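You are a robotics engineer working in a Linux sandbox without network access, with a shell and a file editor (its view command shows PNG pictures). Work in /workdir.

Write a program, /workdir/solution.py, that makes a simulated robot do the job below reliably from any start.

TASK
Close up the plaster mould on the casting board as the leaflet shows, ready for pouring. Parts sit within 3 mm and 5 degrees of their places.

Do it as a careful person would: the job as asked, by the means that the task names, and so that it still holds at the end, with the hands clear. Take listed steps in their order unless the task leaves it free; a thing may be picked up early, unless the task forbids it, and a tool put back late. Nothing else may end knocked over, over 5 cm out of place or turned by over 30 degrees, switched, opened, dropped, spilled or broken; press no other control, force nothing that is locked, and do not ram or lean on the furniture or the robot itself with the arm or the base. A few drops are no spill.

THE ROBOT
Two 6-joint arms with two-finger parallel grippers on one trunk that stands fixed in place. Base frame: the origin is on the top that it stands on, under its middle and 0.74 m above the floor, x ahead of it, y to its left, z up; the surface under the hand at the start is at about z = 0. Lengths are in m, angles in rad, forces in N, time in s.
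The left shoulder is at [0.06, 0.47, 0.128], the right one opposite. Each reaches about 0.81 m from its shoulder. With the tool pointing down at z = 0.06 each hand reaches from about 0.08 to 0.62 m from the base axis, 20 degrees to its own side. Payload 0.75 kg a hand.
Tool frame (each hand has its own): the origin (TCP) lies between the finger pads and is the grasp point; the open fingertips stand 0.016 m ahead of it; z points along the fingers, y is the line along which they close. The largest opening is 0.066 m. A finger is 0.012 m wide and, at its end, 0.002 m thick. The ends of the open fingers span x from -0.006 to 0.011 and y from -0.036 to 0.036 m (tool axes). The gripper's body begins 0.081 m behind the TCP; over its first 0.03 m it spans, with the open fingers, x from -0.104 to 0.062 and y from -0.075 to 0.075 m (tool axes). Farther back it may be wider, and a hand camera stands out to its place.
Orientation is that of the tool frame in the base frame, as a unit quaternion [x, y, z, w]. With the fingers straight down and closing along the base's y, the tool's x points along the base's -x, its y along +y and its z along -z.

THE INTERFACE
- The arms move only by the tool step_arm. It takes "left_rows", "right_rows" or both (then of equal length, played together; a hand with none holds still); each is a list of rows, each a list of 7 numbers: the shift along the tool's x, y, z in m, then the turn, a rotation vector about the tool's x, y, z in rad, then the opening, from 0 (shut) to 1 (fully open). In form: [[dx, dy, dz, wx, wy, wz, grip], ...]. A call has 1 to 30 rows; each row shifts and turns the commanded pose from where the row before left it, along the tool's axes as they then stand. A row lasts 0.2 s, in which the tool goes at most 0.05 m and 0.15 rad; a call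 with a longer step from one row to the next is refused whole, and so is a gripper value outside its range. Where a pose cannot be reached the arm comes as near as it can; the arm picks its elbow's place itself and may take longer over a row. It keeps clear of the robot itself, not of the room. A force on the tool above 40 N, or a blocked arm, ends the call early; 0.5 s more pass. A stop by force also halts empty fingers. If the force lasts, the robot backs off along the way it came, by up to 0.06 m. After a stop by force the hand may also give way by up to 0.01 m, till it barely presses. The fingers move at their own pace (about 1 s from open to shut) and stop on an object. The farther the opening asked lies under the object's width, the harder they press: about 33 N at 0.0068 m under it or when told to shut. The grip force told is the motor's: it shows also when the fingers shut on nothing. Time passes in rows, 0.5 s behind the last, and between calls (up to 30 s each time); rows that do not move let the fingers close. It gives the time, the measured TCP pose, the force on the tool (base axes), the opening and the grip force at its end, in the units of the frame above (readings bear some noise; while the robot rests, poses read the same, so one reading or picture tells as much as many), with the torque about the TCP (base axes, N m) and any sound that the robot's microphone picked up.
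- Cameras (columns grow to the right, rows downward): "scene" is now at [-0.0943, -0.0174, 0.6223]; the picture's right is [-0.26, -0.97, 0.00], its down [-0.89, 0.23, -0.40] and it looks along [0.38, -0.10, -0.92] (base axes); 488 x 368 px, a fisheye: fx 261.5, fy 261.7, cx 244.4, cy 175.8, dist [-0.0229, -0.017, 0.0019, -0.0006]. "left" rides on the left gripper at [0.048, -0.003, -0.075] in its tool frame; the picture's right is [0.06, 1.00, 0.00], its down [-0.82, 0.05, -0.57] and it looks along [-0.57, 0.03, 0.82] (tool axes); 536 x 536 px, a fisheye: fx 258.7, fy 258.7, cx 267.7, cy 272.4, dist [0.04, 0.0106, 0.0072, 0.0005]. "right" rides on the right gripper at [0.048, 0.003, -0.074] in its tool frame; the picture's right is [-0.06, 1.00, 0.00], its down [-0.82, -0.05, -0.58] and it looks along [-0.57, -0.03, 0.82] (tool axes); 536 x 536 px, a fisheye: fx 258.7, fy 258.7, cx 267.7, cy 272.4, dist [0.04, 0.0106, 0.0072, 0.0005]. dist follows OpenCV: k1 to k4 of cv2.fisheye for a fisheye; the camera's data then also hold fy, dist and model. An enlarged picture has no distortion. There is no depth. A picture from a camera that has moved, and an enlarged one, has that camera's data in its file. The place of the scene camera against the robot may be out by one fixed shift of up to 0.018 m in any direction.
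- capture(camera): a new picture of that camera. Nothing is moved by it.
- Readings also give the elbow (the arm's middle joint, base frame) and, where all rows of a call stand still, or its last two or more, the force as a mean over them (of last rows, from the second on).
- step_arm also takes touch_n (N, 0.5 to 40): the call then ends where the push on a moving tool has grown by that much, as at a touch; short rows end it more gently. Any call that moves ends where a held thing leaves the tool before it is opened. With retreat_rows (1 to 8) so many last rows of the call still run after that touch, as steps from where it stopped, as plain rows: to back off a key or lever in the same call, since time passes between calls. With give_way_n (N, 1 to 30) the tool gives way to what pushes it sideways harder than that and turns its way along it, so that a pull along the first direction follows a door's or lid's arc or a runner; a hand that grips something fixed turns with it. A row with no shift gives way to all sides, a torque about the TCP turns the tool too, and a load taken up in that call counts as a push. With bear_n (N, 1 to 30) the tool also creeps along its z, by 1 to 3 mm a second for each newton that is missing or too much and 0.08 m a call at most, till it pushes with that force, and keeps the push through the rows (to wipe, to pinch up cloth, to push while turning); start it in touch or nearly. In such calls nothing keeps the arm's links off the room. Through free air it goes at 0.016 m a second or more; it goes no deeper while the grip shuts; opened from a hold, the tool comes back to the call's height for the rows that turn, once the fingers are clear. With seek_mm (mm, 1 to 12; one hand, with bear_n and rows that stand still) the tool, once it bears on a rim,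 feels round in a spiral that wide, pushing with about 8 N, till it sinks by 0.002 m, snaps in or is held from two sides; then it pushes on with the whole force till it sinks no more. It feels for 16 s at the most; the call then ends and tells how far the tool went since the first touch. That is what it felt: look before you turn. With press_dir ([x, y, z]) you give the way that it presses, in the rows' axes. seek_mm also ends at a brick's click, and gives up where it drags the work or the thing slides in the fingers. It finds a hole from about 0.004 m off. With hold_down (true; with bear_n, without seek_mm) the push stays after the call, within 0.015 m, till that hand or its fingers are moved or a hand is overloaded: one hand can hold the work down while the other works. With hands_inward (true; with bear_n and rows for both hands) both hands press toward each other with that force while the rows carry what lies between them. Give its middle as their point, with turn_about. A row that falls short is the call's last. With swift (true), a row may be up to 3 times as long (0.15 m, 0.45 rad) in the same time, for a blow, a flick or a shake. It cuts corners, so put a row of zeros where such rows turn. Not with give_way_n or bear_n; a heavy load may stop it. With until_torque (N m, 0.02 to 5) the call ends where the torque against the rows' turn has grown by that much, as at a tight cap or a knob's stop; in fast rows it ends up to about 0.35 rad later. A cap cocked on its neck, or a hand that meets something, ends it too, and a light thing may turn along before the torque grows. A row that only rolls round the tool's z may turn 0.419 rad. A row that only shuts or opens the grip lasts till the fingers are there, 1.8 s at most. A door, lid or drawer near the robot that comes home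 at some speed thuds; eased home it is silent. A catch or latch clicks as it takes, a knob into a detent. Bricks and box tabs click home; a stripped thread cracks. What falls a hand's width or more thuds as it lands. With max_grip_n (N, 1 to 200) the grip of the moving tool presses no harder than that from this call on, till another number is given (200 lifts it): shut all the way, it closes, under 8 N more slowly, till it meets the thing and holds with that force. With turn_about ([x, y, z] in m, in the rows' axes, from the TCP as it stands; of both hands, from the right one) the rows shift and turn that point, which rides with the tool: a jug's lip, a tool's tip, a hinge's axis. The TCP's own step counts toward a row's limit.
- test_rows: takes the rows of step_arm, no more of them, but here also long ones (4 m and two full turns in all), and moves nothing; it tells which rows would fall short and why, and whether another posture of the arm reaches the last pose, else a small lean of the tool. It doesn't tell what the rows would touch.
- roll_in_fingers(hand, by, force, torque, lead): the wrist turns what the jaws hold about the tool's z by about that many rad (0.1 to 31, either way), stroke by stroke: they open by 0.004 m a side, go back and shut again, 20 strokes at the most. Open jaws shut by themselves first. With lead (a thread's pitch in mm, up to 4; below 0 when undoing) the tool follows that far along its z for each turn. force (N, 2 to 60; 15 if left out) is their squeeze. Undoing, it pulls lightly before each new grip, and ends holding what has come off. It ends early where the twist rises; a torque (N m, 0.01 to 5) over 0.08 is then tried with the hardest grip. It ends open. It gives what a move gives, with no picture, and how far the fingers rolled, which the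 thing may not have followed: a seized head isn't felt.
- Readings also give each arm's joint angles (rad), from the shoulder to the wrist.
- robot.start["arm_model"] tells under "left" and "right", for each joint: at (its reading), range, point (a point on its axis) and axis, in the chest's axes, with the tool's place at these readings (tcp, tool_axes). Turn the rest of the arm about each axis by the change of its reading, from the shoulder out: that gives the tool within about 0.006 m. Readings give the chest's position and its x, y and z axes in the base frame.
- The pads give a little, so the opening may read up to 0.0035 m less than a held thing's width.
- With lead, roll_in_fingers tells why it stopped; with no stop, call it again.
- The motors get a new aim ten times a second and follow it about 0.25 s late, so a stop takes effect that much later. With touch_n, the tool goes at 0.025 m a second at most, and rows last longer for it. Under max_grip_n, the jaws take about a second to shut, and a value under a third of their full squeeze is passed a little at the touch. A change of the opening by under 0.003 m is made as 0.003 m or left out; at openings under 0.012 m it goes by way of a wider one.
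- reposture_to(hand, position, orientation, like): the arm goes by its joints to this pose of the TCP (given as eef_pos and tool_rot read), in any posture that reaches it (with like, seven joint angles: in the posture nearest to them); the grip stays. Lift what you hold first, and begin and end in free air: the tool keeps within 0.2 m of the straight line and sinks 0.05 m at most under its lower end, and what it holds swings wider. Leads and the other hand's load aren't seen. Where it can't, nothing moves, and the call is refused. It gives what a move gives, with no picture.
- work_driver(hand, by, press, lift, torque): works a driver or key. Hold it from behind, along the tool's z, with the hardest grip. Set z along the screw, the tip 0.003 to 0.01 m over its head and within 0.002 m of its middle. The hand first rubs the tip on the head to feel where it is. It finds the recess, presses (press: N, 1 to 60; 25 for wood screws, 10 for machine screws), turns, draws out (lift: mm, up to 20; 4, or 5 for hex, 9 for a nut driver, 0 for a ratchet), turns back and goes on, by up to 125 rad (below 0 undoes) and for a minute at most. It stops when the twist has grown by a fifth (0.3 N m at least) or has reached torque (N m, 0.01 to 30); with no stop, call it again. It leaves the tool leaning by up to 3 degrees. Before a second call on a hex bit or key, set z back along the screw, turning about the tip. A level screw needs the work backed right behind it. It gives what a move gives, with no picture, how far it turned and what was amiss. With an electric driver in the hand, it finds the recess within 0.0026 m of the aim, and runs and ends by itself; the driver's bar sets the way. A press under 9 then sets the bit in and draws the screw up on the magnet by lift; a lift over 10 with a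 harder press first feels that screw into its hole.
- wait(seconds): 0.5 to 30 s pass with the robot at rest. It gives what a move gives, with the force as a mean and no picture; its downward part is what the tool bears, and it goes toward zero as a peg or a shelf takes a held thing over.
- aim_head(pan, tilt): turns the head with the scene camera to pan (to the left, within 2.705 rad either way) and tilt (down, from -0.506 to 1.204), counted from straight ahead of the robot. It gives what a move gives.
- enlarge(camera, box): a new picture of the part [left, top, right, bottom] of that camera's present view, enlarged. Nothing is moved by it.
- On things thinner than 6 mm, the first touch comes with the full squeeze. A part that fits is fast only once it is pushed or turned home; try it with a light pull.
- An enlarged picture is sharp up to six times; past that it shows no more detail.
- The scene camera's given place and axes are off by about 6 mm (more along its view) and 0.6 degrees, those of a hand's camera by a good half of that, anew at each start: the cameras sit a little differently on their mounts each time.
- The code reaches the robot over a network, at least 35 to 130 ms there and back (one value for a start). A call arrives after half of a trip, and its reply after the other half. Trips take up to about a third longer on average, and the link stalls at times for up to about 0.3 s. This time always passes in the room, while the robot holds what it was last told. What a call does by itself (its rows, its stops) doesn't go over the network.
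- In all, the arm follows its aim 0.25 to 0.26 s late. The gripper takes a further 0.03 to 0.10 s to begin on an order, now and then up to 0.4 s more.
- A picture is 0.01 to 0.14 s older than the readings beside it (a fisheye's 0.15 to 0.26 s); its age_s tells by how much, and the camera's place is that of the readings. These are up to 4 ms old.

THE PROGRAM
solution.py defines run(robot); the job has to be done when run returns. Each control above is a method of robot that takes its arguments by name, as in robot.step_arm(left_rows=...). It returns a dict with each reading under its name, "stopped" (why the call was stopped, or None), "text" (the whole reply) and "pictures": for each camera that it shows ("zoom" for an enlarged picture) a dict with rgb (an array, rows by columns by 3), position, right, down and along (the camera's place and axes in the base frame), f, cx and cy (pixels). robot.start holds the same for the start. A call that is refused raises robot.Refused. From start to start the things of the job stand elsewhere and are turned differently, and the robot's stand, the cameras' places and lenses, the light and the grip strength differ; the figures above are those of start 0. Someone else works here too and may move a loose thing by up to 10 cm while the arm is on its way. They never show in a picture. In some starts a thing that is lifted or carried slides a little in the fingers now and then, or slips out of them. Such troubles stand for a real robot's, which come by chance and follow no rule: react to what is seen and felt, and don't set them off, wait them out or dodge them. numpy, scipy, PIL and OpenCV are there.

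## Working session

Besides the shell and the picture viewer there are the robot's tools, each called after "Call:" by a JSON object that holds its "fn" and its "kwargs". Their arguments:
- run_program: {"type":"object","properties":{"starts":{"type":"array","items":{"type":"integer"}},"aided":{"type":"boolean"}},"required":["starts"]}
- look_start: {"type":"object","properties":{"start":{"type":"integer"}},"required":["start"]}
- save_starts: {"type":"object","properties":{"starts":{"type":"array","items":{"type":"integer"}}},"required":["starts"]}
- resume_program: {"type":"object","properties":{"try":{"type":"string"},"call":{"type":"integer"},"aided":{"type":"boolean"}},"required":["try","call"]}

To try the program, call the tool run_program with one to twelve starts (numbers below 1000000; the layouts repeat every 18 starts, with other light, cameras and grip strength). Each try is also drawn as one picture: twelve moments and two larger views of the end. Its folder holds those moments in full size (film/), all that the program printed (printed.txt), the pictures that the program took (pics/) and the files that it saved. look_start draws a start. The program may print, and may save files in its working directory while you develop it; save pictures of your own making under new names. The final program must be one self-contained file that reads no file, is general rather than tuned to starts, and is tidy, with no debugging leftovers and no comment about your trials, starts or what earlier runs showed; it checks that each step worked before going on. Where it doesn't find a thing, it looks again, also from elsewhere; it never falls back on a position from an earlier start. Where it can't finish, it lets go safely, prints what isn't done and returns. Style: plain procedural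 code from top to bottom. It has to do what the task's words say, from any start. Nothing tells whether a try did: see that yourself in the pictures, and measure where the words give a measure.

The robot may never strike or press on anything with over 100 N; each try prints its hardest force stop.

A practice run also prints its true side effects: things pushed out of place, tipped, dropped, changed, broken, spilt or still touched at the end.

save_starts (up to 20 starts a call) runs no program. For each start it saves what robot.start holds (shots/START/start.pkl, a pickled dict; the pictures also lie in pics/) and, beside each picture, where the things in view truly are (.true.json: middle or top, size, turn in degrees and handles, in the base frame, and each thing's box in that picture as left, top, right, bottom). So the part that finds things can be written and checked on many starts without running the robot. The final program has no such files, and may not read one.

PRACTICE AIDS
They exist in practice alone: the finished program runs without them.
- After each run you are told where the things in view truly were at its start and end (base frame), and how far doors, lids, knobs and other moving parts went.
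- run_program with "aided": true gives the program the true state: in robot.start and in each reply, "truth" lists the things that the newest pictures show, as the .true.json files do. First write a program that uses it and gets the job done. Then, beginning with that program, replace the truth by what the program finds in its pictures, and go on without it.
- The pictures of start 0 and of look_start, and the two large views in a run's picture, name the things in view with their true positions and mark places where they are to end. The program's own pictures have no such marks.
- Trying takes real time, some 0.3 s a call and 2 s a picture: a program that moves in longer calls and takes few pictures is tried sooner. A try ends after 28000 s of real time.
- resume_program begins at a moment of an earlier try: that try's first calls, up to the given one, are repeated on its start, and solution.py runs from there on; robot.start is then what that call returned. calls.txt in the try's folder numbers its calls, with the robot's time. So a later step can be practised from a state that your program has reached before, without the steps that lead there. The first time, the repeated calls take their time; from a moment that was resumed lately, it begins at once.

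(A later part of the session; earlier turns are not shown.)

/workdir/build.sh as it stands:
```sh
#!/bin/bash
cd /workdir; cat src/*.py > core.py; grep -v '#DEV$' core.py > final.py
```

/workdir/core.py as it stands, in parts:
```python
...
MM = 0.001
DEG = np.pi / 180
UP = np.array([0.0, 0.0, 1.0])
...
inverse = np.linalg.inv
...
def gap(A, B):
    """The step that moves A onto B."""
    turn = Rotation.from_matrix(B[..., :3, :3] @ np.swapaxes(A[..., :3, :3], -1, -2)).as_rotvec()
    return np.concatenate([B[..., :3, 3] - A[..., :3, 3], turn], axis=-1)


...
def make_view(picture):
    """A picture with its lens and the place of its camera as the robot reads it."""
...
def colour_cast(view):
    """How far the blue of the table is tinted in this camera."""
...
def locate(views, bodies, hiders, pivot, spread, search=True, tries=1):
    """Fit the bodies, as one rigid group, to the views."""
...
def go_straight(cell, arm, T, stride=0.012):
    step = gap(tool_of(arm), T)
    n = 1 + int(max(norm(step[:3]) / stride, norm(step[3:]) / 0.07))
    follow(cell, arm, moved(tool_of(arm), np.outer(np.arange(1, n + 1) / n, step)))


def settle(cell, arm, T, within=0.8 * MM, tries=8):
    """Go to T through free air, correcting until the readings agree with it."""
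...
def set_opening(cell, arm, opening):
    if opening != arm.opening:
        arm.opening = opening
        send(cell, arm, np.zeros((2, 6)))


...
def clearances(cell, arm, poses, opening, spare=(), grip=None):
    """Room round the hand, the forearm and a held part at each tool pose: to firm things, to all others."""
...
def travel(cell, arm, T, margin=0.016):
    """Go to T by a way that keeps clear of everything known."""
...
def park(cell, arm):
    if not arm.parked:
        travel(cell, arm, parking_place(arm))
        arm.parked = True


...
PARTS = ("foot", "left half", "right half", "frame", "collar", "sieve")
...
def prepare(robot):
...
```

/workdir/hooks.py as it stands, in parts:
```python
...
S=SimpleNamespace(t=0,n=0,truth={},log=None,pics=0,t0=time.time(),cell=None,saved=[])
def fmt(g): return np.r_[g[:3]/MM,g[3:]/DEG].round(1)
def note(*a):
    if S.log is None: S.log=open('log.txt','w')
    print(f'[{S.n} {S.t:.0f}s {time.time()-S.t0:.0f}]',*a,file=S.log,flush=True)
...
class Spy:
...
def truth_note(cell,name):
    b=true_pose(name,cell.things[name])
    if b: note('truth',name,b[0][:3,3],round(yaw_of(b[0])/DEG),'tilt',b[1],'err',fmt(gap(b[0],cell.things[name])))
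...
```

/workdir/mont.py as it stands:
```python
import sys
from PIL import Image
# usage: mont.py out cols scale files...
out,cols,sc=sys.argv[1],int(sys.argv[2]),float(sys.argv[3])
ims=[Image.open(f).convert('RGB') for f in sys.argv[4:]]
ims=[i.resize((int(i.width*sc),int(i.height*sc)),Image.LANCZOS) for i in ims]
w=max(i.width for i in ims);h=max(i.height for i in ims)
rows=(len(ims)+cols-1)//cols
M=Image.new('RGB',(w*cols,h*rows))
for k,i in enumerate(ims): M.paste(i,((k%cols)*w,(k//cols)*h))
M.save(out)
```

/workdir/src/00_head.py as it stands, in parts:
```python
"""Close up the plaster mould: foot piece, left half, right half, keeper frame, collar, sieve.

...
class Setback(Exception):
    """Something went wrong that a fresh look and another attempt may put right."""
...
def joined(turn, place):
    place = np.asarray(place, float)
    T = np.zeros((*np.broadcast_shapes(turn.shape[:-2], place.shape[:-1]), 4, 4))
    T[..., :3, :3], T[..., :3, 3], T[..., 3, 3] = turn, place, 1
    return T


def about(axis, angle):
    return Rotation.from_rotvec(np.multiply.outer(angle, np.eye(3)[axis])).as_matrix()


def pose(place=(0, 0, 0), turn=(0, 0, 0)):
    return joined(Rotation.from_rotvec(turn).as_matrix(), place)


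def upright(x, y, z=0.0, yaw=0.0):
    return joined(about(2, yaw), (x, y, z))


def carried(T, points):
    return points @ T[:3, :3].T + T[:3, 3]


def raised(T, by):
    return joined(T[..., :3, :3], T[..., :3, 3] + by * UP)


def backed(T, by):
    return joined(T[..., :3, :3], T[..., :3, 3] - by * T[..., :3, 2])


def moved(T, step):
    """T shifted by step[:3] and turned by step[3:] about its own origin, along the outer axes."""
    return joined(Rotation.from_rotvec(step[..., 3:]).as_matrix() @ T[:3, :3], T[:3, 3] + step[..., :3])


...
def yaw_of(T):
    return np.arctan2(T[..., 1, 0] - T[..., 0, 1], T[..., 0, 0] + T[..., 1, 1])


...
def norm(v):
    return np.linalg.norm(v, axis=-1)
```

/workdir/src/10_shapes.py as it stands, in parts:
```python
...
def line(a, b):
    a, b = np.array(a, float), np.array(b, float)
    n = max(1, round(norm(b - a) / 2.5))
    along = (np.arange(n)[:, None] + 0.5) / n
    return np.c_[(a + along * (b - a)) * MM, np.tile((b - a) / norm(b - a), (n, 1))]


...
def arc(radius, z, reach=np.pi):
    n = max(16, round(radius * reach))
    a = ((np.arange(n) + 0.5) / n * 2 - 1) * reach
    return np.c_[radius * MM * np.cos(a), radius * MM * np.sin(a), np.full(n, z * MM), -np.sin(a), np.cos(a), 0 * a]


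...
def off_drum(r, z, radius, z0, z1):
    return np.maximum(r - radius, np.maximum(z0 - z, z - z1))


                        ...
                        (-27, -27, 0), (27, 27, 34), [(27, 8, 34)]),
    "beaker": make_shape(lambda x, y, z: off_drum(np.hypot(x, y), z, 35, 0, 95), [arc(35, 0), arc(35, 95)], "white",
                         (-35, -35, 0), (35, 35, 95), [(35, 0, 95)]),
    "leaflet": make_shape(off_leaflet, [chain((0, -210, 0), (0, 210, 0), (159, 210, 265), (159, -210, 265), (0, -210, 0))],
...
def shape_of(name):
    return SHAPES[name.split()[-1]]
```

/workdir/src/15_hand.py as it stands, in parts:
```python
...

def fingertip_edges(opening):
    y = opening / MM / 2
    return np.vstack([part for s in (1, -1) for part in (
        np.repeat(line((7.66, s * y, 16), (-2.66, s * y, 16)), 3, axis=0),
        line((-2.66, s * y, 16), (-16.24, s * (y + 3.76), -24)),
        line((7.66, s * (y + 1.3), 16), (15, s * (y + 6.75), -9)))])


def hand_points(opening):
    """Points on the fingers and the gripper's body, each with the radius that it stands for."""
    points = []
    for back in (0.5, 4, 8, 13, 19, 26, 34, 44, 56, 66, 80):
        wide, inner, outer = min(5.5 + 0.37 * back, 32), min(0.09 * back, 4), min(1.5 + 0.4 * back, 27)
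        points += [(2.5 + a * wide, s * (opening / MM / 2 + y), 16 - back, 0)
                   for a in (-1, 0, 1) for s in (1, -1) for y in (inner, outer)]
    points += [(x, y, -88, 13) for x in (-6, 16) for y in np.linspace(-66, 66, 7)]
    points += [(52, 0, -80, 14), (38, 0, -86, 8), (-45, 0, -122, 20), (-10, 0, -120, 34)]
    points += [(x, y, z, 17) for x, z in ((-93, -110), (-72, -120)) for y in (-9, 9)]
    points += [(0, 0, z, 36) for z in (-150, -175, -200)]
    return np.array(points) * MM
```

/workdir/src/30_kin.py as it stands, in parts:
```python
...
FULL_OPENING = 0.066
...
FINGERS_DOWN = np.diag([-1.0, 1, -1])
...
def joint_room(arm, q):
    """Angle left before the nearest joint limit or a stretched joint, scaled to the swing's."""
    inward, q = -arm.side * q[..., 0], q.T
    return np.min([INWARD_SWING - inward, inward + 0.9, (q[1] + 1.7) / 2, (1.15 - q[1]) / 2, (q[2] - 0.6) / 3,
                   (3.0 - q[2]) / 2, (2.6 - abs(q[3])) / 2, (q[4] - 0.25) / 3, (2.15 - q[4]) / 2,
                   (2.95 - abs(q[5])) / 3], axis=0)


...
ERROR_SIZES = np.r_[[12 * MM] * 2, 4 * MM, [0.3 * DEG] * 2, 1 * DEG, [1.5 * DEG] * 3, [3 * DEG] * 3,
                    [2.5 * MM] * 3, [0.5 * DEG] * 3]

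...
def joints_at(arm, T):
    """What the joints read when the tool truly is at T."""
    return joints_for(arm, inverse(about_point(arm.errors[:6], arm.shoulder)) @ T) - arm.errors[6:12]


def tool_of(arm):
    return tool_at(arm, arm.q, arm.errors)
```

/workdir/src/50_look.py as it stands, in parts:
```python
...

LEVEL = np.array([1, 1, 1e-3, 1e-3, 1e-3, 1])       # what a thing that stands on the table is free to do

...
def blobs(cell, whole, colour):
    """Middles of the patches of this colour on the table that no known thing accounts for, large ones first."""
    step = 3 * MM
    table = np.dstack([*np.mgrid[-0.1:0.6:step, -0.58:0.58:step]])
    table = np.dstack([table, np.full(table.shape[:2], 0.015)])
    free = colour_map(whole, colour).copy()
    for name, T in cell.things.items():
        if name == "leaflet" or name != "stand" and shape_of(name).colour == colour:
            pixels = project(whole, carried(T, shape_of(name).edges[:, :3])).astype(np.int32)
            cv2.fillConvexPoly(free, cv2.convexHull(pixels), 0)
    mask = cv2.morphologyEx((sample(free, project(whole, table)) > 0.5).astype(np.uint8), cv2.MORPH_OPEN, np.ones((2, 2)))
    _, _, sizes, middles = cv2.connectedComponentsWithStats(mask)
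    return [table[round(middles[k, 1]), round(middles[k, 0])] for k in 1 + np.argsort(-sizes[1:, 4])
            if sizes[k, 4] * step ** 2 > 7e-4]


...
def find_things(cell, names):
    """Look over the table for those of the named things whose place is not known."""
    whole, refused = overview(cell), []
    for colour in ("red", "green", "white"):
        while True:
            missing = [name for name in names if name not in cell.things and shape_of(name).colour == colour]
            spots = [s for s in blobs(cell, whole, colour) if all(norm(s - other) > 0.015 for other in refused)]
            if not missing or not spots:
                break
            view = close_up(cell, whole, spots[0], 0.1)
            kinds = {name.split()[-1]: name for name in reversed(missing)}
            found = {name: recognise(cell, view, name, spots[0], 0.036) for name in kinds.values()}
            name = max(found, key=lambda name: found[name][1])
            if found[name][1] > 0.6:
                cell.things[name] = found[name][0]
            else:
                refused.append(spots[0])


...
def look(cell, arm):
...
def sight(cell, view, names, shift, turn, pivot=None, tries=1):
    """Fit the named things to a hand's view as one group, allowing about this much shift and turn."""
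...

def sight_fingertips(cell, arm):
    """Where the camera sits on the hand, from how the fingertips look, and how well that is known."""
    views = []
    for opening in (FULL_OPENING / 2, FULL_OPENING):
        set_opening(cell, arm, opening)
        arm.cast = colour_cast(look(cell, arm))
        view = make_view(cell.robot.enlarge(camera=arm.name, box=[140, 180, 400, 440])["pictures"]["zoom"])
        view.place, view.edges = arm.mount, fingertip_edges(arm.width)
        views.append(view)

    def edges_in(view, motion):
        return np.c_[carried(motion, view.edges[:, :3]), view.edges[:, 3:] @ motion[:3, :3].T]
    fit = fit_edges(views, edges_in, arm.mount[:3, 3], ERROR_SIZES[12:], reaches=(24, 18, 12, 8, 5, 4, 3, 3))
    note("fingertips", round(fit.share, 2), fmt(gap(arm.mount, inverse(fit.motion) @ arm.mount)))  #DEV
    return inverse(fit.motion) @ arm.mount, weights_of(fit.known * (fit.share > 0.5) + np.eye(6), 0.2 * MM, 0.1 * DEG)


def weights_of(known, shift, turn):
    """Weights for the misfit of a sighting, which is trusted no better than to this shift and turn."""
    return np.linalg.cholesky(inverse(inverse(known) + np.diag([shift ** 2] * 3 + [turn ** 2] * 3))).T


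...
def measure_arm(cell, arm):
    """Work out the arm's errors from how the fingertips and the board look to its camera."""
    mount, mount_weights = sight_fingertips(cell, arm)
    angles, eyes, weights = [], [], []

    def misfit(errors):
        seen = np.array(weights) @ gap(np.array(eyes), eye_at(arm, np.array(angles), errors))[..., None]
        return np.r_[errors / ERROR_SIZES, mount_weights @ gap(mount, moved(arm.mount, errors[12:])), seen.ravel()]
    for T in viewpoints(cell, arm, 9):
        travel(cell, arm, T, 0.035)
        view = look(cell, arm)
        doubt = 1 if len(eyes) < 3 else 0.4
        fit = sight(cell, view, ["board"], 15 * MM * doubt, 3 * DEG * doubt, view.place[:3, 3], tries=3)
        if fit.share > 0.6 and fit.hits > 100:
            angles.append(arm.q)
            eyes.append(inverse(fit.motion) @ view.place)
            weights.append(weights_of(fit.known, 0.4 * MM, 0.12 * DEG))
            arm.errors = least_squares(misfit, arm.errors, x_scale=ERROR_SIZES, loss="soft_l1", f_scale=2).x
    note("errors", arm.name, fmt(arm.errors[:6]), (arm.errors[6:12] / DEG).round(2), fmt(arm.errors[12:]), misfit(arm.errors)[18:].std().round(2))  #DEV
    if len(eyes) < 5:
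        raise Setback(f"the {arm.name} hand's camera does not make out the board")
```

```bash
cd /workdir && python3 - <<'E'
s=open('src/10_shapes.py').read()
s=s.replace('''[arc(35, 0), arc(35, 95)], "white",
                         (-35, -35, 0), (35, 35, 95), [(35, 0, 95)]),''','''[arc(35, 95), arc(30.5, 95)], "white",
                         (-35, -35, 0), (35, 35, 95), [(34.5, 60, 95)]),''')
s=s.replace("off_drum(np.hypot(x, y), z, 35, 0, 95)","off_drum(np.hypot(x, y), z, 34.4, 0, 95)")
open('src/10_shapes.py','w').write(s)
s=open('src/15_hand.py').read()
i=s.index('def fingertip_edges'); j=s.index('def hand_points')
s=s[:i]+'''def fingertip_shape(opening):
    """The edges of the fingertips that the hand's camera sees."""
    y = opening / MM / 2
    edges = [part for s in (1, -1) for part in (
        np.repeat(line((7.66, s * y, 16), (-2.66, s * y, 16)), 3, axis=0),
        line((-2.66, s * y, 16), (-16.24, s * (y + 3.76), -24)),
        line((7.66, s * (y + 1.3), 16), (15, s * (y + 6.75), -9)))]
    return SimpleNamespace(edges=np.vstack(edges), drums=(), skin=np.zeros((0, 3)), middle=np.zeros(3), radius=0,
                           off=lambda p: np.ones(p.shape[:-1]))


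'''+s[j:]
open('src/15_hand.py','w').write(s)
s=open('src/30_kin.py').read()
s=s.replace("[2.5 * MM] * 3, [0.5 * DEG] * 3]","[3.5 * MM] * 3, [0.4 * DEG] * 3]")
open('src/30_kin.py','w').write(s)
s=open('src/50_look.py').read()
i=s.index('def sight_fingertips'); j=s.index('def weights_of')
s=s[:i]+'''def sight_fingertips(cell, arm, opening):
    """Where the camera sits on the hand, from how the fingertips look, and the weights of that sighting."""
    set_opening(cell, arm, opening)
    arm.cast = colour_cast(look(cell, arm))
    view = make_view(cell.robot.enlarge(camera=arm.name, box=[140, 180, 400, 440])["pictures"]["zoom"])
    view.place = arm.mount
    fit = locate([view], [(fingertip_shape(arm.width), np.eye(4))], [], arm.mount[:3, 3], ERROR_SIZES[12:], tries=4)
    note("fingertips", round(fit.share, 2), fmt(gap(arm.mount, inverse(fit.motion) @ arm.mount)))  #DEV
    return inverse(fit.motion) @ arm.mount, weights_of(fit.known, 0.3 * MM, 0.15 * DEG) * (fit.share > 0.7)


'''+s[j:]
s=s.replace('''    mount, mount_weights = sight_fingertips(cell, arm)
''','''    mounts = [sight_fingertips(cell, arm, opening) for opening in (FULL_OPENING / 2, FULL_OPENING)]
''')
s=s.replace('''        return np.r_[errors / ERROR_SIZES, mount_weights @ gap(mount, moved(arm.mount, errors[12:])), seen.ravel()]''','''        on_hand = [weight @ gap(mount, moved(arm.mount, errors[12:])) for mount, weight in mounts]
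        return np.concatenate([errors / ERROR_SIZES, *on_hand, seen.ravel()])''')
s=s.replace("LEVEL = np.array([1, 1, 1e-3, 1e-3, 1e-3, 1])","LEVEL = np.array([1, 1, 0.3, 0.3, 0.3, 1])")
s=s.replace('''                cell.things[name] = found[name][0]
''','''                T = found[name][0]
                cell.things[name] = upright(*T[:2, 3], 0, yaw_of(T))
''')
s=s.replace('''if name == "leaflet" or name != "stand" and shape_of(name).colour == colour:''','''if name != "stand" and (name == "leaflet" or colour == "white" and shape_of(name).colour in ("white", "wood")):''')
open('src/50_look.py','w').write(s)
E
cat > src/60_plan.py <<'E'


# ---------------------------------------------------------------- where parts go and how to hold them

BOARD_TOP = 12 * MM
SEAT_HEIGHTS = {"foot": 0, "half": 0, "frame": 41.5, "collar": 71.5, "sieve": 89.5}     # mm over the board's top
SEAT_DEPTHS = {"foot": 9.4, "half": 9.4, "frame": 36.5, "collar": 6.5, "sieve": 8}      # mm that it sinks into its guide
RUN_IN = 0.03           # a half comes down between the rails this far out, then slides in over the foot piece
STAND_OFF = 0.055


def kind_of(name):
    return name.split()[-1]


def make_holds(opening, families):
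    """Tool poses on a part. A family gives the spot pinched, the lowest fingertip's height (mm), the directions
    of closing, the leans about that direction (degrees) and how much it is disliked."""
    poses, costs = [], []
    for (x, y, tip), headings, leans, cost in families:
        for heading in np.array(headings) * DEG:
            for lean in np.array(leans) * DEG:
                turn = about(2, heading) @ about(1, lean) @ FINGERS_DOWN
                pinch = np.array([x, y, tip + 7 * np.cos(lean) + 5.5 * abs(np.sin(lean))])
                poses.append(joined(turn, (pinch - turn @ [2.5, 0, 9]) * MM))
                costs.append(cost + 1.2 * lean ** 2 + 0.1 * (lean < 0))
    return SimpleNamespace(opening=opening * MM, poses=np.array(poses), costs=np.array(costs))


ALL_ROUND, LEANS = range(0, 360, 15), (-52, -45, -37, -28, -18, -9, 0, 9, 18, 28, 37, 45, 52)
HOLDS = {
    "foot": make_holds(66, [((0, 0, 3.5), ALL_ROUND, LEANS, 0)]),
    "collar": make_holds(66, [((0, 0, 10), ALL_ROUND, LEANS, 0)]),
    "sieve": make_holds(66, [((0, 0, 13), ALL_ROUND, LEANS, 0)]),
    "half": make_holds(52, [((29.5, 0, 60), (90, 270), range(-24, 25, 4), 0),
                            *[((18, y, 52), (90, 270), range(-60, 61, 6), 1) for y in (-35, 35)]]),
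    "frame": make_holds(42, [*[((x, 0, 2.5), (0, 180), range(-56, 57, 4), 0) for x in (-61, 61)],
                             *[((0, y, 2.5), (0, 180), LEANS, 0.3) for y in (-49.6, 49.6)],
                             *[((x, y, 2.5), (90, 270), LEANS, 0.5) for x in (-41.6, 41.6) for y in (-28, 28)]]),
}


def seats_for(cell, name):
    """All poses in which the part sits right, on the parts that are already there."""
    kind, board = kind_of(name), cell.things["board"]
    below = {"frame": ("left half", "right half"), "collar": ("left half", "right half"), "sieve": ("collar",)}
    middle = np.mean([cell.things[other][:2, 3] for other in below.get(kind, ("board",))], axis=0)
    yaws = {"left half": [90], "right half": [-90], "frame": [90, -90]}.get(name, ALL_ROUND)
    return upright(*middle, BOARD_TOP + SEAT_HEIGHTS[kind] * MM, yaw_of(board) + np.array(yaws) * DEG)


def way_in(name):
    """From a seat to where the part's way into it begins."""
    return pose((RUN_IN * (kind_of(name) == "half"), 0, SEAT_DEPTHS[kind_of(name)] * MM))


def merits(cell, arm, name, places, lead=np.eye(4), wanted=True):
    """How good each hold is with the part at each of these places; minus infinity where it cannot be used."""
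    holds = HOLDS[kind_of(name)]
    at, over = (T[:, None] @ holds.poses for T in (places, raised(places @ lead, 0.02)))
    stages = np.stack([at, backed(at, STAND_OFF / 2), backed(at, STAND_OFF), over])
    room = joint_room(arm, joints_at(arm, stages.reshape(-1, 4, 4))).reshape(stages.shape[:3]).min(axis=0)
    able, merit = (room > 0.035) & wanted, np.full(room.shape, -np.inf)
    if able.any():
        firm, loose = np.min([clearances(cell, arm, T[able], holds.opening, [name]) for T in stages], axis=0)
        good = np.minimum(room[able] / 0.11, 1) + np.minimum(loose / 0.02, 1)
        merit[able] = np.where((firm > 0.5 * MM) & (loose > 4 * MM), good, -np.inf)
    return merit - holds.costs


def make_move(arm, name, hold, place, merit):
    return SimpleNamespace(arm=arm, name=name, hold=HOLDS[kind_of(name)].poses[hold], place=place, merit=merit)


def direct_move(cell, name):
    """The best way to take the part from where it is to its seat in one go."""
    seats, moves = seats_for(cell, name), []
    for arm in cell.arms:
        here = merits(cell, arm, name, cell.things[name][None])
        total = here + merits(cell, arm, name, seats, way_in(name), np.isfinite(here))
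        seat, hold = np.unravel_index(total.argmax(), total.shape)
        moves.append(make_move(arm, name, hold, seats[seat], total.max()))
    return max(moves, key=lambda move: move.merit)


def free_spots(cell, name):
    """Spots on the table with room for the part whichever way it is turned, the nearest first."""
    shape = shape_of(name)
    spots = np.mgrid[0.1:0.37:0.03, -0.39:0.4:0.03, 0.01:0.011].reshape(3, -1).T
    reach = norm((shape.skin - shape.middle)[:, :2]).max()
    rim = spots[:, None] + np.vstack([arc(r / MM, 0)[:, :3] for r in (reach, reach / 2)])
    room = np.min([shape_of(other).off(carried(inverse(T), rim * [1, 1, 0] + 5 * MM * UP)).min(axis=1)
                   for other, T in cell.things.items() if other != name], axis=0)
    spots = spots[room > 0.004]
    return spots[np.argsort(norm(spots - cell.things[name][:3, 3]))]


def move_aside(cell, name, away_from=None):
    """The best way to put the part elsewhere on the table, where it can be held as its seat needs."""
    shape, seats = shape_of(name), seats_for(cell, name)
    here = [merits(cell, arm, name, cell.things[name][None]) for arm in cell.arms]
    there = [merits(cell, arm, name, seats, way_in(name)).max(axis=0) for arm in cell.arms]
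    spots = [spot for spot in free_spots(cell, name) if away_from is None or norm(spot - away_from) > 0.17]
    best = make_move(None, name, 0, None, -np.inf)
    for count, spot in enumerate(spots):
        if count >= 16 and np.isfinite(best.merit):
            break
        places = upright(*spot[:2], 0, shape.yaws[::2]) @ pose(-shape.middle * [1, 1, 0])
        between = [merits(cell, arm, name, places, wanted=np.isfinite(a) | np.isfinite(b))
                   for arm, a, b in zip(cell.arms, here, there)]
        onward = np.max([m + b for m, b in zip(between, there)], axis=(0, 2))
        for arm, a, m in zip(cell.arms, here, between):
            total = a + m + onward[:, None] - 2 * norm(spot - cell.things[name][:3, 3])
            place, hold = np.unravel_index(total.argmax(), total.shape)
            if total.max() > best.merit:
                best = make_move(arm, name, hold, places[place], total.max())
    return best
E
cat > src/70_handle.py <<'E'


# ---------------------------------------------------------------- taking and placing

def take(cell, arm, name, hold):
    """Pick the part up with this hold, looking at it on the way in."""
    set_opening(cell, arm, HOLDS[kind_of(name)].opening)
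    travel(cell, arm, backed(cell.things[name] @ hold, STAND_OFF))
    for back, shift in ((STAND_OFF, 8 * MM), (STAND_OFF / 2, 3 * MM)):
        settle(cell, arm, backed(cell.things[name] @ hold, back), 2 * MM)
        fit = sight(cell, look(cell, arm), [name], [shift, shift, 3 * MM], np.array([0.7, 0.7, 4]) * DEG, tries=2)
        if fit.share < 0.55:
            raise Setback(f"the {name} is not where it was")
        cell.things[name] = fit.motion @ cell.things[name]
        truth_note(cell, name)  #DEV
    settle(cell, arm, backed(cell.things[name] @ hold, STAND_OFF / 2), 1.2 * MM)
    for back in (0.016, 0.006):
        go_straight(cell, arm, backed(cell.things[name] @ hold, back), 0.006)
    settle(cell, arm, cell.things[name] @ hold, MM, 4)
    set_opening(cell, arm, 0)
    note("gripped", name, arm.width, fmt(gap(tool_of(arm), cell.things[name] @ hold)))  #DEV
    if arm.width < 4 * MM:
        raise Setback(f"the fingers shut beside the {name}")
    arm.held, arm.grip = name, inverse(tool_of(arm)) @ cell.things[name]
    go_straight(cell, arm, raised(tool_of(arm), 0.012), 0.004)
    go_straight(cell, arm, raised(tool_of(arm), 0.012), 0.006)
    sight_load(cell, arm, look(cell, arm))


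def sight_load(cell, arm, view):
    """See how the part sits in the fingers now."""
    fit = sight(cell, view, [arm.held], 3 * MM, 3 * DEG, tries=2)
    if fit.share < 0.5:
        raise Setback(f"the {arm.held} has shifted in the fingers")
    cell.things[arm.held] = fit.motion @ cell.things[arm.held]
    arm.grip = inverse(tool_of(arm)) @ cell.things[arm.held]
    truth_note(cell, arm.held)  #DEV


def sight_mould(cell, view):
    """How the board and what is on it seem shifted to this arm."""
    fit = sight(cell, view, ["board", *cell.seated], 2 * MM, 0.4 * DEG, view.fingers[1][:3, 3])
    if fit.share < 0.45:
        raise Setback("the mould does not look as it should")
    return fit.motion


def height_over(cell, name, place):
    return cell.things[name][2, 3] - place[2, 3]


def sink(cell, arm, place):
    """Lower the held part straight down till it stands at this height; tells whether it got there."""
    stalls = 0
    while stalls < 3 and height_over(cell, arm.held, place) > -1.5 * MM:
        before = height_over(cell, arm.held, place)
        go_straight(cell, arm, raised(tool_of(arm), -np.clip(before / 2, 2 * MM, 6 * MM)), 2 * MM)
        stalls = stalls + 1 if height_over(cell, arm.held, place) > before - 0.7 * MM else 0
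        note("sink", fmt(gap(place, cell.things[arm.held])), cell_force(arm))  #DEV
        if stalls >= 2 and before < 1.5 * MM:
            break
    return height_over(cell, arm.held, place) < 2.5 * MM


def let_go(cell, arm):
    name, arm.held, arm.grip = arm.held, None, None
    set_opening(cell, arm, min(arm.width + 0.012, FULL_OPENING))
    set_opening(cell, arm, HOLDS[kind_of(name)].opening)
    go_straight(cell, arm, backed(tool_of(arm), STAND_OFF), 0.006)


def put_on_table(cell, arm, place):
    travel(cell, arm, raised(place, 0.022) @ inverse(arm.grip))
    sight_load(cell, arm, look(cell, arm))
    settle(cell, arm, raised(place, 6 * MM) @ inverse(arm.grip), 2 * MM)
    sink(cell, arm, place)
    let_go(cell, arm)


def line_up(cell, arm, entry):
    """Bring the held part to just over its entry, by sight. Gives the shift that this arm sees there."""
    for height in (0.009, 0.004, 0.003):
        view = look(cell, arm)
        seen = sight_mould(cell, view)
        sight_load(cell, arm, view)
        miss = gap(cell.things[arm.held], raised(seen @ entry, height))
        note("line up", fmt(miss))  #DEV
        if height < 0.004 and norm(miss[:2]) < MM:
            break
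        settle(cell, arm, raised(seen @ entry, height) @ inverse(arm.grip))
    return seen


def put_in_seat(cell, arm, seat):
    name = arm.held
    entry = seat @ way_in(name)
    travel(cell, arm, raised(entry, 0.02) @ inverse(arm.grip))
    seen = line_up(cell, arm, entry)
    for height in (1 * MM, -1 * MM, -3 * MM):
        go_straight(cell, arm, raised(seen @ entry, height) @ inverse(arm.grip), 2 * MM)
        note("enter", fmt(gap(seen @ entry, cell.things[name])), cell_force(arm))  #DEV
    if kind_of(name) == "half":
        for out in np.r_[RUN_IN, np.arange(RUN_IN, 0, -0.005), 0, 0]:
            go_straight(cell, arm, seen @ seat @ pose((out, 0, 2 * MM)) @ inverse(arm.grip), 3 * MM)
            note("slide", fmt(gap(seen @ seat, cell.things[name])), cell_force(arm))  #DEV
    if not sink(cell, arm, seen @ seat):
        note("BLOCKED")  #DEV
    let_go(cell, arm)


def inspect(cell, arm, names):
    """Measure against the board where these parts truly are."""
    view = look(cell, arm)
    fit = sight(cell, view, ["board"], 2 * MM, 0.4 * DEG, view.fingers[1][:3, 3])
    view.place, view.fingers = inverse(fit.motion) @ view.place, (view.fingers[0], inverse(fit.motion) @ view.fingers[1])
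    for name in names:
        fit = sight(cell, view, [name], 2 * MM, 1.5 * DEG)
        if fit.share > 0.5:
            cell.things[name] = fit.motion @ cell.things[name]
        note("inspect", name, fmt(gap(cell.things["board"], cell.things[name])))  #DEV
        truth_note(cell, name)  #DEV
E
cat >> hooks.py <<'E'
def cell_force(arm): return S.last.get(arm.name+'_ft_force')
core.cell_force=cell_force
E
./build.sh; cat > solution.py <<'E'
import sys; sys.path.insert(0,'/workdir')
from hooks import *
def run(robot):
    cell=prepare(Spy(robot))
    print([n for n in (*PARTS,'beaker','leaflet','board') if n not in cell.things],cell.things['board'][:2,3])
    if cell.things['left half'][1,3]<cell.things['right half'][1,3]:
        cell.things['left half'],cell.things['right half']=cell.things['right half'],cell.things['left half']
    for arm in cell.arms:
        measure_arm(cell,arm); park(cell,arm)
    for name in PARTS:
      for attempt in range(3):
        m=direct_move(cell,name); direct=np.isfinite(m.merit)
        if not direct: m=move_aside(cell,name)
        note('PLAN',name,direct,m.arm.name,m.merit,fmt(gap(pose(turn=(np.pi,0,0)),m.hold)),m.place[:2,3])
        for a in cell.arms:
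            if a is not m.arm: park(cell,a)
        try:
            take(cell,m.arm,name,m.hold)
        except Setback as e:
            note('SETBACK',e); print(e)
            if m.arm.held: return
            park(cell,m.arm); del cell.things[name]; find_things(cell,[name]); continue
        if not direct:
            put_on_table(cell,m.arm,m.place); continue
        put_in_seat(cell,m.arm,m.place); cell.seated.append(name); inspect(cell,m.arm,cell.seated[::-1]); break
    for a in cell.arms: park(cell,a)
E
```

```text
(no output)
```

Call:
{"fn": "run_program", "kwargs": {"starts": [4], "aided": true}}

```text
start 4: the program crashed; ended at 387 s after 296 calls; force stops 1, the hardest at 45 N; side effects: mould keeper is still touched; picture: runs/013_start4/film.png
truly, at the start (base frame, m): plaster foot piece middle [0.282, 0.087, 0.011], turned -97.0 degrees; mould half middle [0.249, -0.194, 0.039], turned 7.0 degrees; mould half middle [0.24, 0.248, 0.039], turned 104.0 degrees; red keeper frame middle [0.068, -0.295, 0.007], turned 146.0 degrees; pouring collar middle [0.105, 0.23, 0.013], turned 78.0 degrees; green cup sieve middle [0.256, 0.004, 0.017], turned 96.0 degrees; slip-cast beaker middle [0.52, 0.49, 0.048], turned -90.0 degrees; plaster mould leaflet middle [0.445, -0.021, 0.133], turned -97.0 degrees
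truly, at the end (base frame, m): plaster foot piece middle [0.14, 0.0, 0.023], turned 22.0 degrees; mould half middle [0.139, -0.021, 0.051], turned -90.0 degrees; mould half middle [0.139, 0.021, 0.051], turned 90.0 degrees; red keeper frame middle [0.078, -0.262, 0.007], turned 144.0 degrees; pouring collar middle [0.105, 0.23, 0.013], turned 78.0 degrees; green cup sieve middle [0.256, 0.004, 0.017], turned 96.0 degrees; slip-cast beaker middle [0.52, 0.49, 0.048], turned -90.0 degrees; plaster mould leaflet middle [0.445, -0.021, 0.133], turned -97.0 degrees
[] [ 0.1598 -0.0056]
Traceback (most recent call last):
  File "solution.py", line 24, in run
    put_on_table(cell,m.arm,m.place); continue
    ~~~~~~~~~~~~^^^^^^^^^^^^^^^^^^^^
  File "/workdir/core.py", line 1140, in put_on_table
    let_go(cell, arm)
    ~~~~~~^^^^^^^^^^^
  File "/workdir/core.py", line 1130, in let_go
    set_opening(cell, arm, min(arm.width + 0.012, FULL_OPENING))
    ~~~~~~~~~~~^^^^^^^^^^^^^^^^^^^^^^^^^^^^^^^^^^^^^^^^^^^^^^^^^
  File "/workdir/core.py", line 651, in set_opening
    send(cell, arm, np.zeros((2, 6)))
    ~~~~^^^^^^^^^^^^^^^^^^^^^^^^^^^^^
  File "/workdir/core.py", line 616, in send
    raise Setback(f"the {arm.name} arm was stopped: {reply['stopped'] or 'out of reach'}")
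core.Setback: the right arm was stopped: stopped in row 1 (right hand): the force on the tool passed its limit at 45 N (the readings are from after the stop); the commanded pose is now the measured one
```

```bash
cd /workdir && sed -n '/PLAN foot/,$p' runs/013_start4/log.txt | cut -c1-170; python3 mont.py tmp/a.png 7 0.45 $(ls runs/013_start4/ov/*.jpg | tail -n +19)
```

```text
[93 155s 58] PLAN foot True left 3.7004900499662843 [ -1.3  -5.   19.6  11.8 -15.3  74.3] [ 0.1598 -0.0056]
[93 155s 58] travel left 2 -14.7 [100.   36.8]
[96 163s 59] settled 2 [ 1.3 -0.1  2.9 -0.5 -0.5 -0.1]
[98 164s 60] sight 19 ['foot'] 0.93 141 [-0.5 -0.1  1.3 -0.   0.   0. ] col 1.0
[98 164s 60] truth foot [0.282 0.087 0.   ] -97 tilt 0 err [19.1 -4.6  1.3  0.   0.  97. ]
[99 165s 61] settled 1 [-1.6  1.1 -0.7  0.3  0.6 -0. ]
[101 166s 62] sight 20 ['foot'] 0.97 148 [ 0.8  0.8  0.3  0.   0.1 -0. ] col 1.0
[101 166s 62] truth foot [0.282 0.087 0.   ] -97 tilt 0 err [19.9 -3.7  1.6  0.1  0.1 97. ]
[104 169s 62] settled 3 [ 0.7 -0.9 -0.9 -0.1 -0.2 -0.1]
[107 173s 63] settled 1 [ 0.5  0.4  0.6 -0.1  0.1  0.1]
[108 174s 63] gripped foot 0.0466 [-0.2 -0.   1.5  0.   0.1  0. ]
[112 178s 65] sight 21 ['foot'] 0.85 123 [ 0.  -1.2  0.5  0.2  0.1 -0. ] col 0.96
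[112 178s 65] truth foot [0.28  0.091 0.017] -97 tilt 1 err [20.5 -4.2  2.8  1.9 -0.7 97.1]
[112 178s 65] travel left 5 -0.7 [18.8 21.9]
[118 189s 70] sight 22 ['board'] 0.84 499 [ 1.1  0.6  0.7  0.2  0.2 -0.1] col 0.66
[118 189s 70] sight 23 ['foot'] 0.88 122 [-0.  -0.1 -0.1 -0.8  1.1 -0. ] col 0.73
[118 189s 70] truth foot [0.138 0.001 0.041] 23 tilt 1 err [20.6 -4.9  1.4  0.2  1.3 97.4]
[118 189s 70] line up [  2.1  -1.  -11.3   0.9  -0.7  -0.2]
[126 197s 72] settled 7 [ 0.4 -0.7  1.4 -0.1 -0.   0.1]
[128 198s 74] sight 24 ['board'] 0.91 532 [ 1.3  0.4  1.   0.1  0.1 -0. ] col 0.68
[128 198s 74] sight 25 ['foot'] 0.87 130 [-0.  -0.1 -0.  -1.   0.5  0. ] col 0.84
[128 198s 74] truth foot [0.138 0.001 0.028] 23 tilt 2 err [20.9 -5.1  2.5  0.5  1.2 97.1]
[128 198s 74] line up [ 2.1 -1.1 -4.1  0.6 -0.9  0.1]
[136 205s 77] settled 7 [-0.2 -1.1 -0.6 -0.2  0.2  0.1]
[138 206s 78] sight 26 ['board'] 0.94 546 [1.3 0.3 1.4 0.1 0.1 0. ] col 0.67
[138 206s 78] sight 27 ['foot'] 0.92 140 [-0.1 -0.1  0.2 -0.7  0.4 -0. ] col 0.7
[138 206s 78] truth foot [0.141 0.    0.023] 23 tilt 3 err [20.5 -5.   4.  -0.2  0.8 97.2]
[138 206s 78] line up [-0.5 -0.2 -1.3  0.7 -0.2  0.1]
[139 208s 79] enter [ 0.4  2.6  0.5  0.2  0.3 -0.1] [-1.2, 7.9, 0.1]
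[140 209s 79] enter [ 0.5 -1.2 -1.2  0.   0.1  0.4] [-2.3, 7.5, -0.2]
[141 210s 79] enter [-0.1 -2.2 -2.  -0.1 -0.2 -0.2] [0.6, -0.8, 1.8]
[142 211s 80] sink [-1.1 -2.6  6.9 -0.3 -0.3 -0.4] [0.9, 0.9, 8.1]
[143 212s 80] sink [-0.6 -1.   1.7 -0.3 -0.2 -0.2] [0.2, 1.5, 5.5]
[144 213s 80] sink [-0.9 -1.1  1.8 -0.3 -0.1 -0.2] [0.5, 3.3, 6.8]
[145 214s 81] sink [-0.1 -1.   1.3 -0.4 -0.1 -0.3] [1.2, 0.4, 9.7]
[146 215s 81] sink [-0.6 -0.8  1.1 -0.4 -0.  -0.3] [-0.6, 6.1, 10.0]
[151 221s 83] sight 28 ['board'] 0.89 582 [0.7 0.2 1.2 0.  0.1 0. ] col 0.74
[151 221s 83] sight 29 ['foot'] 0.82 124 [-0.7 -0.3 -2.  -0.3  0.3 -0. ] col 0.62
[151 221s 83] inspect foot [ -0.2  -0.8  12.5  -0.    1.  119.7]
[151 221s 83] truth foot [ 0.14  -0.001  0.012] 23 tilt 0 err [19.6 -5.4  0.5 -0.2  0.9 97. ]
[151 221s 83] PLAN left half True left 3.740079459183004 [ 29.5  -4.9  76.2  12.6 -12.6  89.4] [ 0.1598 -0.0056]
[152 223s 84] travel left 2 -3.0 [35.4 35.3]
[155 228s 85] settled 2 [ 0.4 -1.2  1.3 -0.2 -0.5 -0.1]
[157 229s 86] sight 30 ['left half'] 0.93 249 [-1.2 -0.7  1.  -0.3  0.1  0.1] col 0.87
[157 229s 86] truth left half [0.2451 0.2276 0.    ] 104 tilt 0 err [18.1 -4.8  1.1 -0.3  0.1  0.1]
[159 232s 86] settled 2 [-0.7 -0.1 -1.5 -0.  -0.3 -0.2]
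[161 233s 88] sight 31 ['left half'] 0.9 241 [ 0.1 -0.1  0.6 -0.2  0.1  0. ] col 0.91
[161 233s 88] truth left half [0.2451 0.2276 0.    ] 104 tilt 0 err [18.2 -5.   1.7 -0.5  0.1  0.1]
[161 233s 88] settled 0 [-0.6 -0.  -1.5 -0.1 -0.1 -0.2]
[164 236s 88] settled 1 [-0.1 -0.2 -1.5  0.1  0.   0. ]
[165 238s 89] gripped left half 0.0138 [ 0.9 -0.5  1.  -0.2  0.  -0.5]
[169 241s 91] sight 32 ['left half'] 0.98 164 [-0.5  0.9 -0.3 -0.1 -0.3 -0.4] col 0.87
[169 241s 91] truth left half [0.2407 0.2315 0.021 ] 103 tilt 1 err [18.7 -4.   1.5  0.2  0.4  0.2]
[169 241s 91] travel left 4 -4.1 [21.6 20.1]
[174 248s 95] sight 33 ['board', 'foot'] 0.93 367 [0.6 0.7 0.2 0.  0.  0. ] col 0.56
[174 248s 95] sight 34 ['left half'] 0.94 158 [-0.1 -0.1 -0.3 -0.1 -0.   0. ] col 0.89
[174 248s 95] truth left half [0.138 0.031 0.04 ] 90 tilt 1 err [21.  -5.   1.6  0.3 -0.3  0.1]
[174 248s 95] line up [  1.2  -0.9 -11.   -0.3   0.3   0.2]
[180 254s 97] settled 6 [-0.4 -0.5  1.1 -0.2  0.2 -0.1]
[182 255s 98] sight 35 ['board', 'foot'] 0.94 378 [ 0.7  0.4  0.6 -0.1  0.1 -0. ] col 0.54
[182 255s 98] sight 36 ['left half'] 0.95 160 [-0.   0.  -0.   0.1  0.   0. ] col 0.91
[182 255s 98] truth left half [0.14  0.03  0.028] 90 tilt 1 err [20.8 -5.4  1.6  0.  -0.1  0.6]
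[182 255s 98] line up [-0.5  0.1 -3.5 -0.1  0.1 -0.4]
[184 257s 99] settled 2 [ 0.3 -0.2 -0.  -0.2  0.  -0.2]
[186 258s 100] sight 37 ['board', 'foot'] 0.95 377 [ 0.8  0.3  0.7 -0.1  0.1 -0. ] col 0.53
[186 258s 101] sight 38 ['left half'] 0.93 156 [-0.   0.   0.   0.   0.1  0.1] col 0.9
[186 258s 101] truth left half [0.139 0.031 0.024] 90 tilt 1 err [20.9 -5.6  2.   0.2  0.2  0.5]
[186 258s 101] line up [ 0.4 -0.8 -0.9 -0.2 -0.1 -0.3]
[187 260s 101] enter [ 1.8 -0.2  0.4 -0.1 -0.2 -0.3] [0.3, -2.5, -0.4]
[188 261s 101] enter [-0.9  0.4 -1.5 -0.   0.4  0.3] [-0.2, -1.1, -0.3]
[189 262s 102] enter [ 1.5  1.6 -2.5  0.1 -0.2  0. ] [-1.3, 3.3, -1.5]
[190 263s 102] slide [-0.3 28.4  0.9 -0.1 -0.1  0.1] [2.3, -0.1, 4.0]
[191 264s 102] slide [-0.5 30.2  0.9  0.1  0.1 -0.3] [1.9, -7.1, -2.1]
[192 265s 103] slide [-0.5 28.2  1.1  0.6 -0.  -0.2] [-1.3, 7.2, -3.1]
[193 266s 103] slide [ 0.3 19.7  2.8 -0.   0.2  0.5] [-0.4, 6.1, -1.9]
[194 267s 104] slide [ 0.4 15.6  3.  -0.1  0.1  0.1] [-2.1, 7.9, -3.7]
[195 268s 104] slide [-0.7  9.4  2.  -0.3 -0.  -0. ] [-2.4, 7.8, -2.3]
[196 269s 105] slide [ 0.4  5.7  1.2  0.3 -0.2 -0.4] [-2.3, 7.6, -2.9]
[197 270s 105] slide [-0.5  0.1  1.7  0.  -0.   0.3] [-2.1, 7.2, -3.3]
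[198 271s 105] slide [-0.9 -1.2  2.1 -0.2  0.  -0.1] [-2.7, 7.5, -3.0]
[199 272s 106] sink [ 0.2 -1.6  1.2 -0.3  0.  -0.1] [-1.5, 3.7, -2.0]
[200 273s 106] sink [-0.  -1.6  0.8 -0.3  0.1 -0.1] [-1.4, 5.6, 2.5]
[201 274s 107] sink [ 0.2 -2.1  0.8 -0.4  0.  -0.1] [0.3, 2.2, 6.3]
[206 280s 109] sight 39 ['board'] 0.88 375 [1.  0.3 0.7 0.1 0.  0. ] col 0.71
[206 280s 109] sight 40 ['left half'] 0.83 221 [-1.3  0.2 -0.6 -0.2  0.2  0.1] col 0.72
[206 280s 109] inspect left half [-0.6 -1.8 13.1 -0.3  0.7 90. ]
[206 280s 109] truth left half [ 0.14  -0.001  0.012] 90 tilt 0 err [19.2 -6.4  1.1 -0.6  0.3  0.3]
[206 280s 109] sight 41 ['foot'] 0.93 100 [-0.2  0.1 -0.4 -0.1  0.2 -0. ] col 0.94
[206 280s 109] inspect foot [ -0.4  -0.8  12.    0.1   1.2 119.7]
[206 280s 109] truth foot [ 0.14  -0.001  0.012] 22 tilt 0 err [19.4 -5.4  0.  -0.1  1.1 98. ]
[206 280s 109] PLAN right half True right 3.7075672770047596 [ 29.5   5.4  76.1 -15.7 -15.7 -89. ] [ 0.1598 -0.0056]
[206 280s 109] travel left 2 -14.9 [ 28.4 100. ]
[208 288s 110] travel right 2 -18.1 [100.   34.1]
[210 294s 111] settled 1 [ 0.3 -1.4  1.2  0.2 -0.  -0.3]
[212 295s 113] sight 42 ['right half'] 0.98 263 [-0.1  0.7  1.1 -0.1  0.2  0.1] col 0.82
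[212 295s 113] truth right half [ 0.2282 -0.1966  0.    ] 7 tilt 0 err [21.3 -5.3  1.1 -0.1  0.2  0.5]
[213 296s 113] settled 1 [ 0.6 -0.6 -0.1 -0.2  0.3 -0.1]
[215 297s 114] sight 43 ['right half'] 0.96 258 [ 0.1 -0.2 -0.3 -0.1  0.1  0. ] col 0.71
[215 297s 114] truth right half [ 0.2282 -0.1966  0.    ] 7 tilt 0 err [21.4 -5.5  0.9 -0.2  0.2  0.5]
[215 297s 114] settled 0 [ 0.5  0.3 -0.  -0.2  0.3  0. ]
[218 301s 115] settled 1 [-0.3 -0.7  0.   0.2 -0.   0. ]
[219 303s 115] gripped right half 0.0143 [-0.5  0.5  1.5  0.1 -0.2  0.3]
[223 306s 118] sight 44 ['right half'] 0.97 163 [ 0.9  0.6  0.7  0.4 -0.4  1.5] col 0.68
[223 306s 118] truth right half [ 0.2273 -0.2003  0.02  ] 9 tilt 1 err [20.6 -4.6  1.5 -0.6  0.4 -0.1]
[223 306s 118] travel right 4 -2.0 [20.  20.1]
[228 316s 122] sight 45 ['board', 'foot', 'left half'] 0.92 268 [ 0.5 -1.   0.2  0.2  0.  -0.1] col 0.03
[228 316s 122] sight 46 ['right half'] 0.93 157 [ 0.   0.   0.1  0.1 -0.   0.1] col 0.42
[228 316s 122] truth right half [ 0.139 -0.031  0.039] -90 tilt 0 err [20.6 -6.2  0.8 -0.2 -0.   0.4]
[228 316s 122] line up [ 0.9  1.  -9.   0.4  0.  -0.2]
[236 323s 125] settled 7 [-2.2  0.5 -0.9 -0.   0.5 -0. ]
[238 324s 126] sight 47 ['board', 'foot', 'left half'] 0.91 284 [ 0.7 -0.4  0.5  0.3  0.  -0.2] col 0.03
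[238 324s 126] sight 48 ['right half'] 0.92 155 [-0.1 -0.  -0.1 -0.   0.1  0. ] col 0.41
[238 324s 126] truth right half [ 0.142 -0.032  0.03 ] -90 tilt 0 err [21.2 -4.8  1.6  0.2 -0.4  0.2]
[238 324s 126] line up [-2.4  1.2 -5.4  0.1  0.4 -0.1]
[242 328s 127] settled 4 [-0.8 -0.1  1.1  0.2  0.2 -0.1]
[244 329s 128] sight 49 ['board', 'foot', 'left half'] 0.92 280 [ 0.2 -0.3  0.1  0.1  0.  -0. ] col 0.03
[244 329s 129] sight 50 ['right half'] 0.94 158 [0.  0.  0.  0.1 0.1 0. ] col 0.43
[244 329s 129] truth right half [ 0.141 -0.029  0.024] -90 tilt 0 err [20.8 -5.4  1.8  0.5 -0.2  0.2]
[244 329s 129] line up [-1.7 -1.3 -1.3 -0.4  0.3  0. ]
[248 333s 130] settled 4 [-0.2  0.1 -0.9 -0.1  0.2 -0.3]
[249 334s 130] enter [-0.4  0.9  1.7  0.2  0.2 -0.6] [-0.3, -1.5, -1.3]
[250 335s 131] enter [ 0.5 -0.6 -1.5  0.  -0.   0.2] [-1.0, -0.1, 0.1]
[251 336s 131] enter [ 1.   0.2 -2.1  0.2 -0.2  0.1] [1.0, -0.1, 0.2]
[252 337s 132] slide [  0.2 -29.9   2.1   0.1  -0.1  -0.1] [0.5, -0.2, 0.3]
[253 338s 132] slide [ -0.3 -30.4   1.4  -0.1   0.    0.1] [-1.8, -4.3, -1.2]
[254 339s 132] slide [ -0.2 -28.4   0.8  -0.6   0.3  -0.5] [-1.4, -7.2, -0.7]
[255 340s 133] slide [ -0.2 -20.3   1.2  -0.3   0.2   0. ] [-1.8, -7.1, 0.0]
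[256 341s 133] slide [  0.3 -16.3   1.1  -0.   -0.2   0.4] [-0.7, -5.7, -0.1]
[257 343s 134] slide [-0.2 -8.8  1.7  0.1 -0.2  0. ] [-0.9, -7.0, -2.6]
[258 344s 134] slide [ 0.2 -4.4  1.9 -0.   0.1  0.1] [-1.9, -7.3, -2.2]
[259 345s 134] slide [ 0.7 -1.7  1.4 -0.   0.1  0. ] [-1.1, -7.8, -1.7]
[260 346s 135] slide [-0.4 -0.3  1.6 -0.1  0.1  0.1] [-1.5, -8.1, -2.2]
[261 346s 135] sink [ 0.2  0.7  1.4  0.1 -0.2 -0.1] [0.8, -3.7, 2.3]
[262 348s 136] sink [ 0.2  0.7  1.4  0.1 -0.2 -0.1] [1.1, -4.9, 6.1]
[267 354s 138] sight 51 ['board'] 0.87 246 [ 0.7 -0.  -0.2  0.1  0.  -0. ] col 0.5
[267 354s 138] sight 52 ['right half'] 0.94 234 [-0.8  0.2 -0.5 -0.2  0.1 -0. ] col 0.49
[267 354s 138] inspect right half [ -0.5   0.6  13.1  -0.    0.  -90.2]
[267 354s 138] truth right half [0.139 0.    0.012] -90 tilt 0 err [20.3 -5.   1.1 -0.   0.   0.1]
[267 354s 138] sight 53 ['left half'] 0.83 152 [-0.1  1.2  0.6  0.6  0.2 -0.4] col 0.58
[267 354s 138] inspect left half [-0.9 -0.2 13.5  0.4  0.4 89.6]
[267 354s 138] truth left half [0.139 0.    0.012] -90 tilt 0 err [ 19.9  -5.8   1.5   0.8   0.  179.9]
[267 354s 138] sight 54 ['foot'] 0.83 64 [-0.1  0.3 -0.1 -0.  -0.   0. ] col 1.0
[267 354s 138] inspect foot [ -0.5  -0.4  11.9   0.1   1.2 119.7]
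[267 354s 138] truth foot [0.14  0.    0.012] 22 tilt 0 err [19.3 -6.  -0.1 -0.2  1.1 98. ]
[267 354s 139] PLAN frame False right 6.096424068358618 [ -3.9 -49.6  18.8   0.   -9.   -0. ] [ 0.1  -0.27]
[268 357s 140] travel right 2 -2.0 [30.6 43.3]
[271 363s 141] settled 2 [ 0.8 -1.1  1.  -0.2 -0.3  0.1]
[273 364s 142] sight 55 ['frame'] 0.92 419 [ 1.3 -0.2  2.   0.   0.1  0. ] col 0.67
[273 364s 142] truth frame [ 0.068 -0.295  0.   ] 146 tilt 0 err [21.9 -6.6  2.   0.   0.1 -0.1]
[274 365s 142] settled 1 [ 0.3 -0.6  0.3 -0.1 -0.  -0.5]
[276 366s 143] sight 56 ['frame'] 0.93 402 [-0.3 -0.2 -0.3 -0.1 -0.   0.1] col 0.67
[276 366s 143] truth frame [ 0.068 -0.295  0.   ] 146 tilt 0 err [21.6 -6.8  1.7 -0.   0.   0. ]
[276 366s 143] settled 0 [ 0.6 -0.2  0.9 -0.   0.  -0.5]
[279 370s 144] settled 1 [-1.  -0.3  0.6 -0.2  0.4 -0.2]
[280 371s 144] gripped frame 0.0089 [-0.1  0.2  1.8  0.2  0.3 -0.3]
[284 375s 147] sight 57 ['frame'] 0.96 323 [ 0.3 -0.4 -1.6  1.3 -0.8  0.1] col 0.55
[284 375s 147] truth frame [ 0.068 -0.296  0.022] 146 tilt 2 err [22.4 -6.3  3.5  1.5 -1.1 -0. ]
[284 375s 147] travel right 2 -3.6 [ 1.3 21. ]
[287 378s 148] sight 58 ['frame'] 0.94 316 [ 0.  -0.   0.1 -0.   0.   0. ] col 0.57
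[287 378s 148] truth frame [ 0.078 -0.268  0.016] 144 tilt 1 err [20.9 -5.8  3.2 -0.5  0.6  0.2]
[289 380s 149] settled 2 [ 0.1  0.4 -1.7  0.3  0.2 -0.2]
[290 381s 149] sink [-0.2 -0.2  5.1 -0.2 -0.3  0. ] [-0.3, 0.4, 3.1]
[291 382s 150] sink [-0.1  0.   2.7 -0.1 -0.3 -0.1] [1.3, 0.4, 1.4]
[292 383s 150] sink [ 0.1  0.5  1.7 -0.  -0.3  0.1] [0.3, -1.0, 8.8]
[293 384s 150] sink [ 0.2  1.5  1.6  0.3 -0.3  0.1] [-0.3, -6.8, 20.6]
[294 385s 150] sink [ 0.3  2.8  0.9  0.6 -0.4  0.2] [-1.2, -5.2, 22.4]
[295 386s 151] sink [ 0.5  3.5  0.8  0.7 -0.4  0.1] [-0.1, -6.2, 26.3]
[296 387s 151] HALT stopped in row 1 (right hand): the force on the tool passed its limit at 45 N (the readings are from after the stop); the commanded pose is now the me
```

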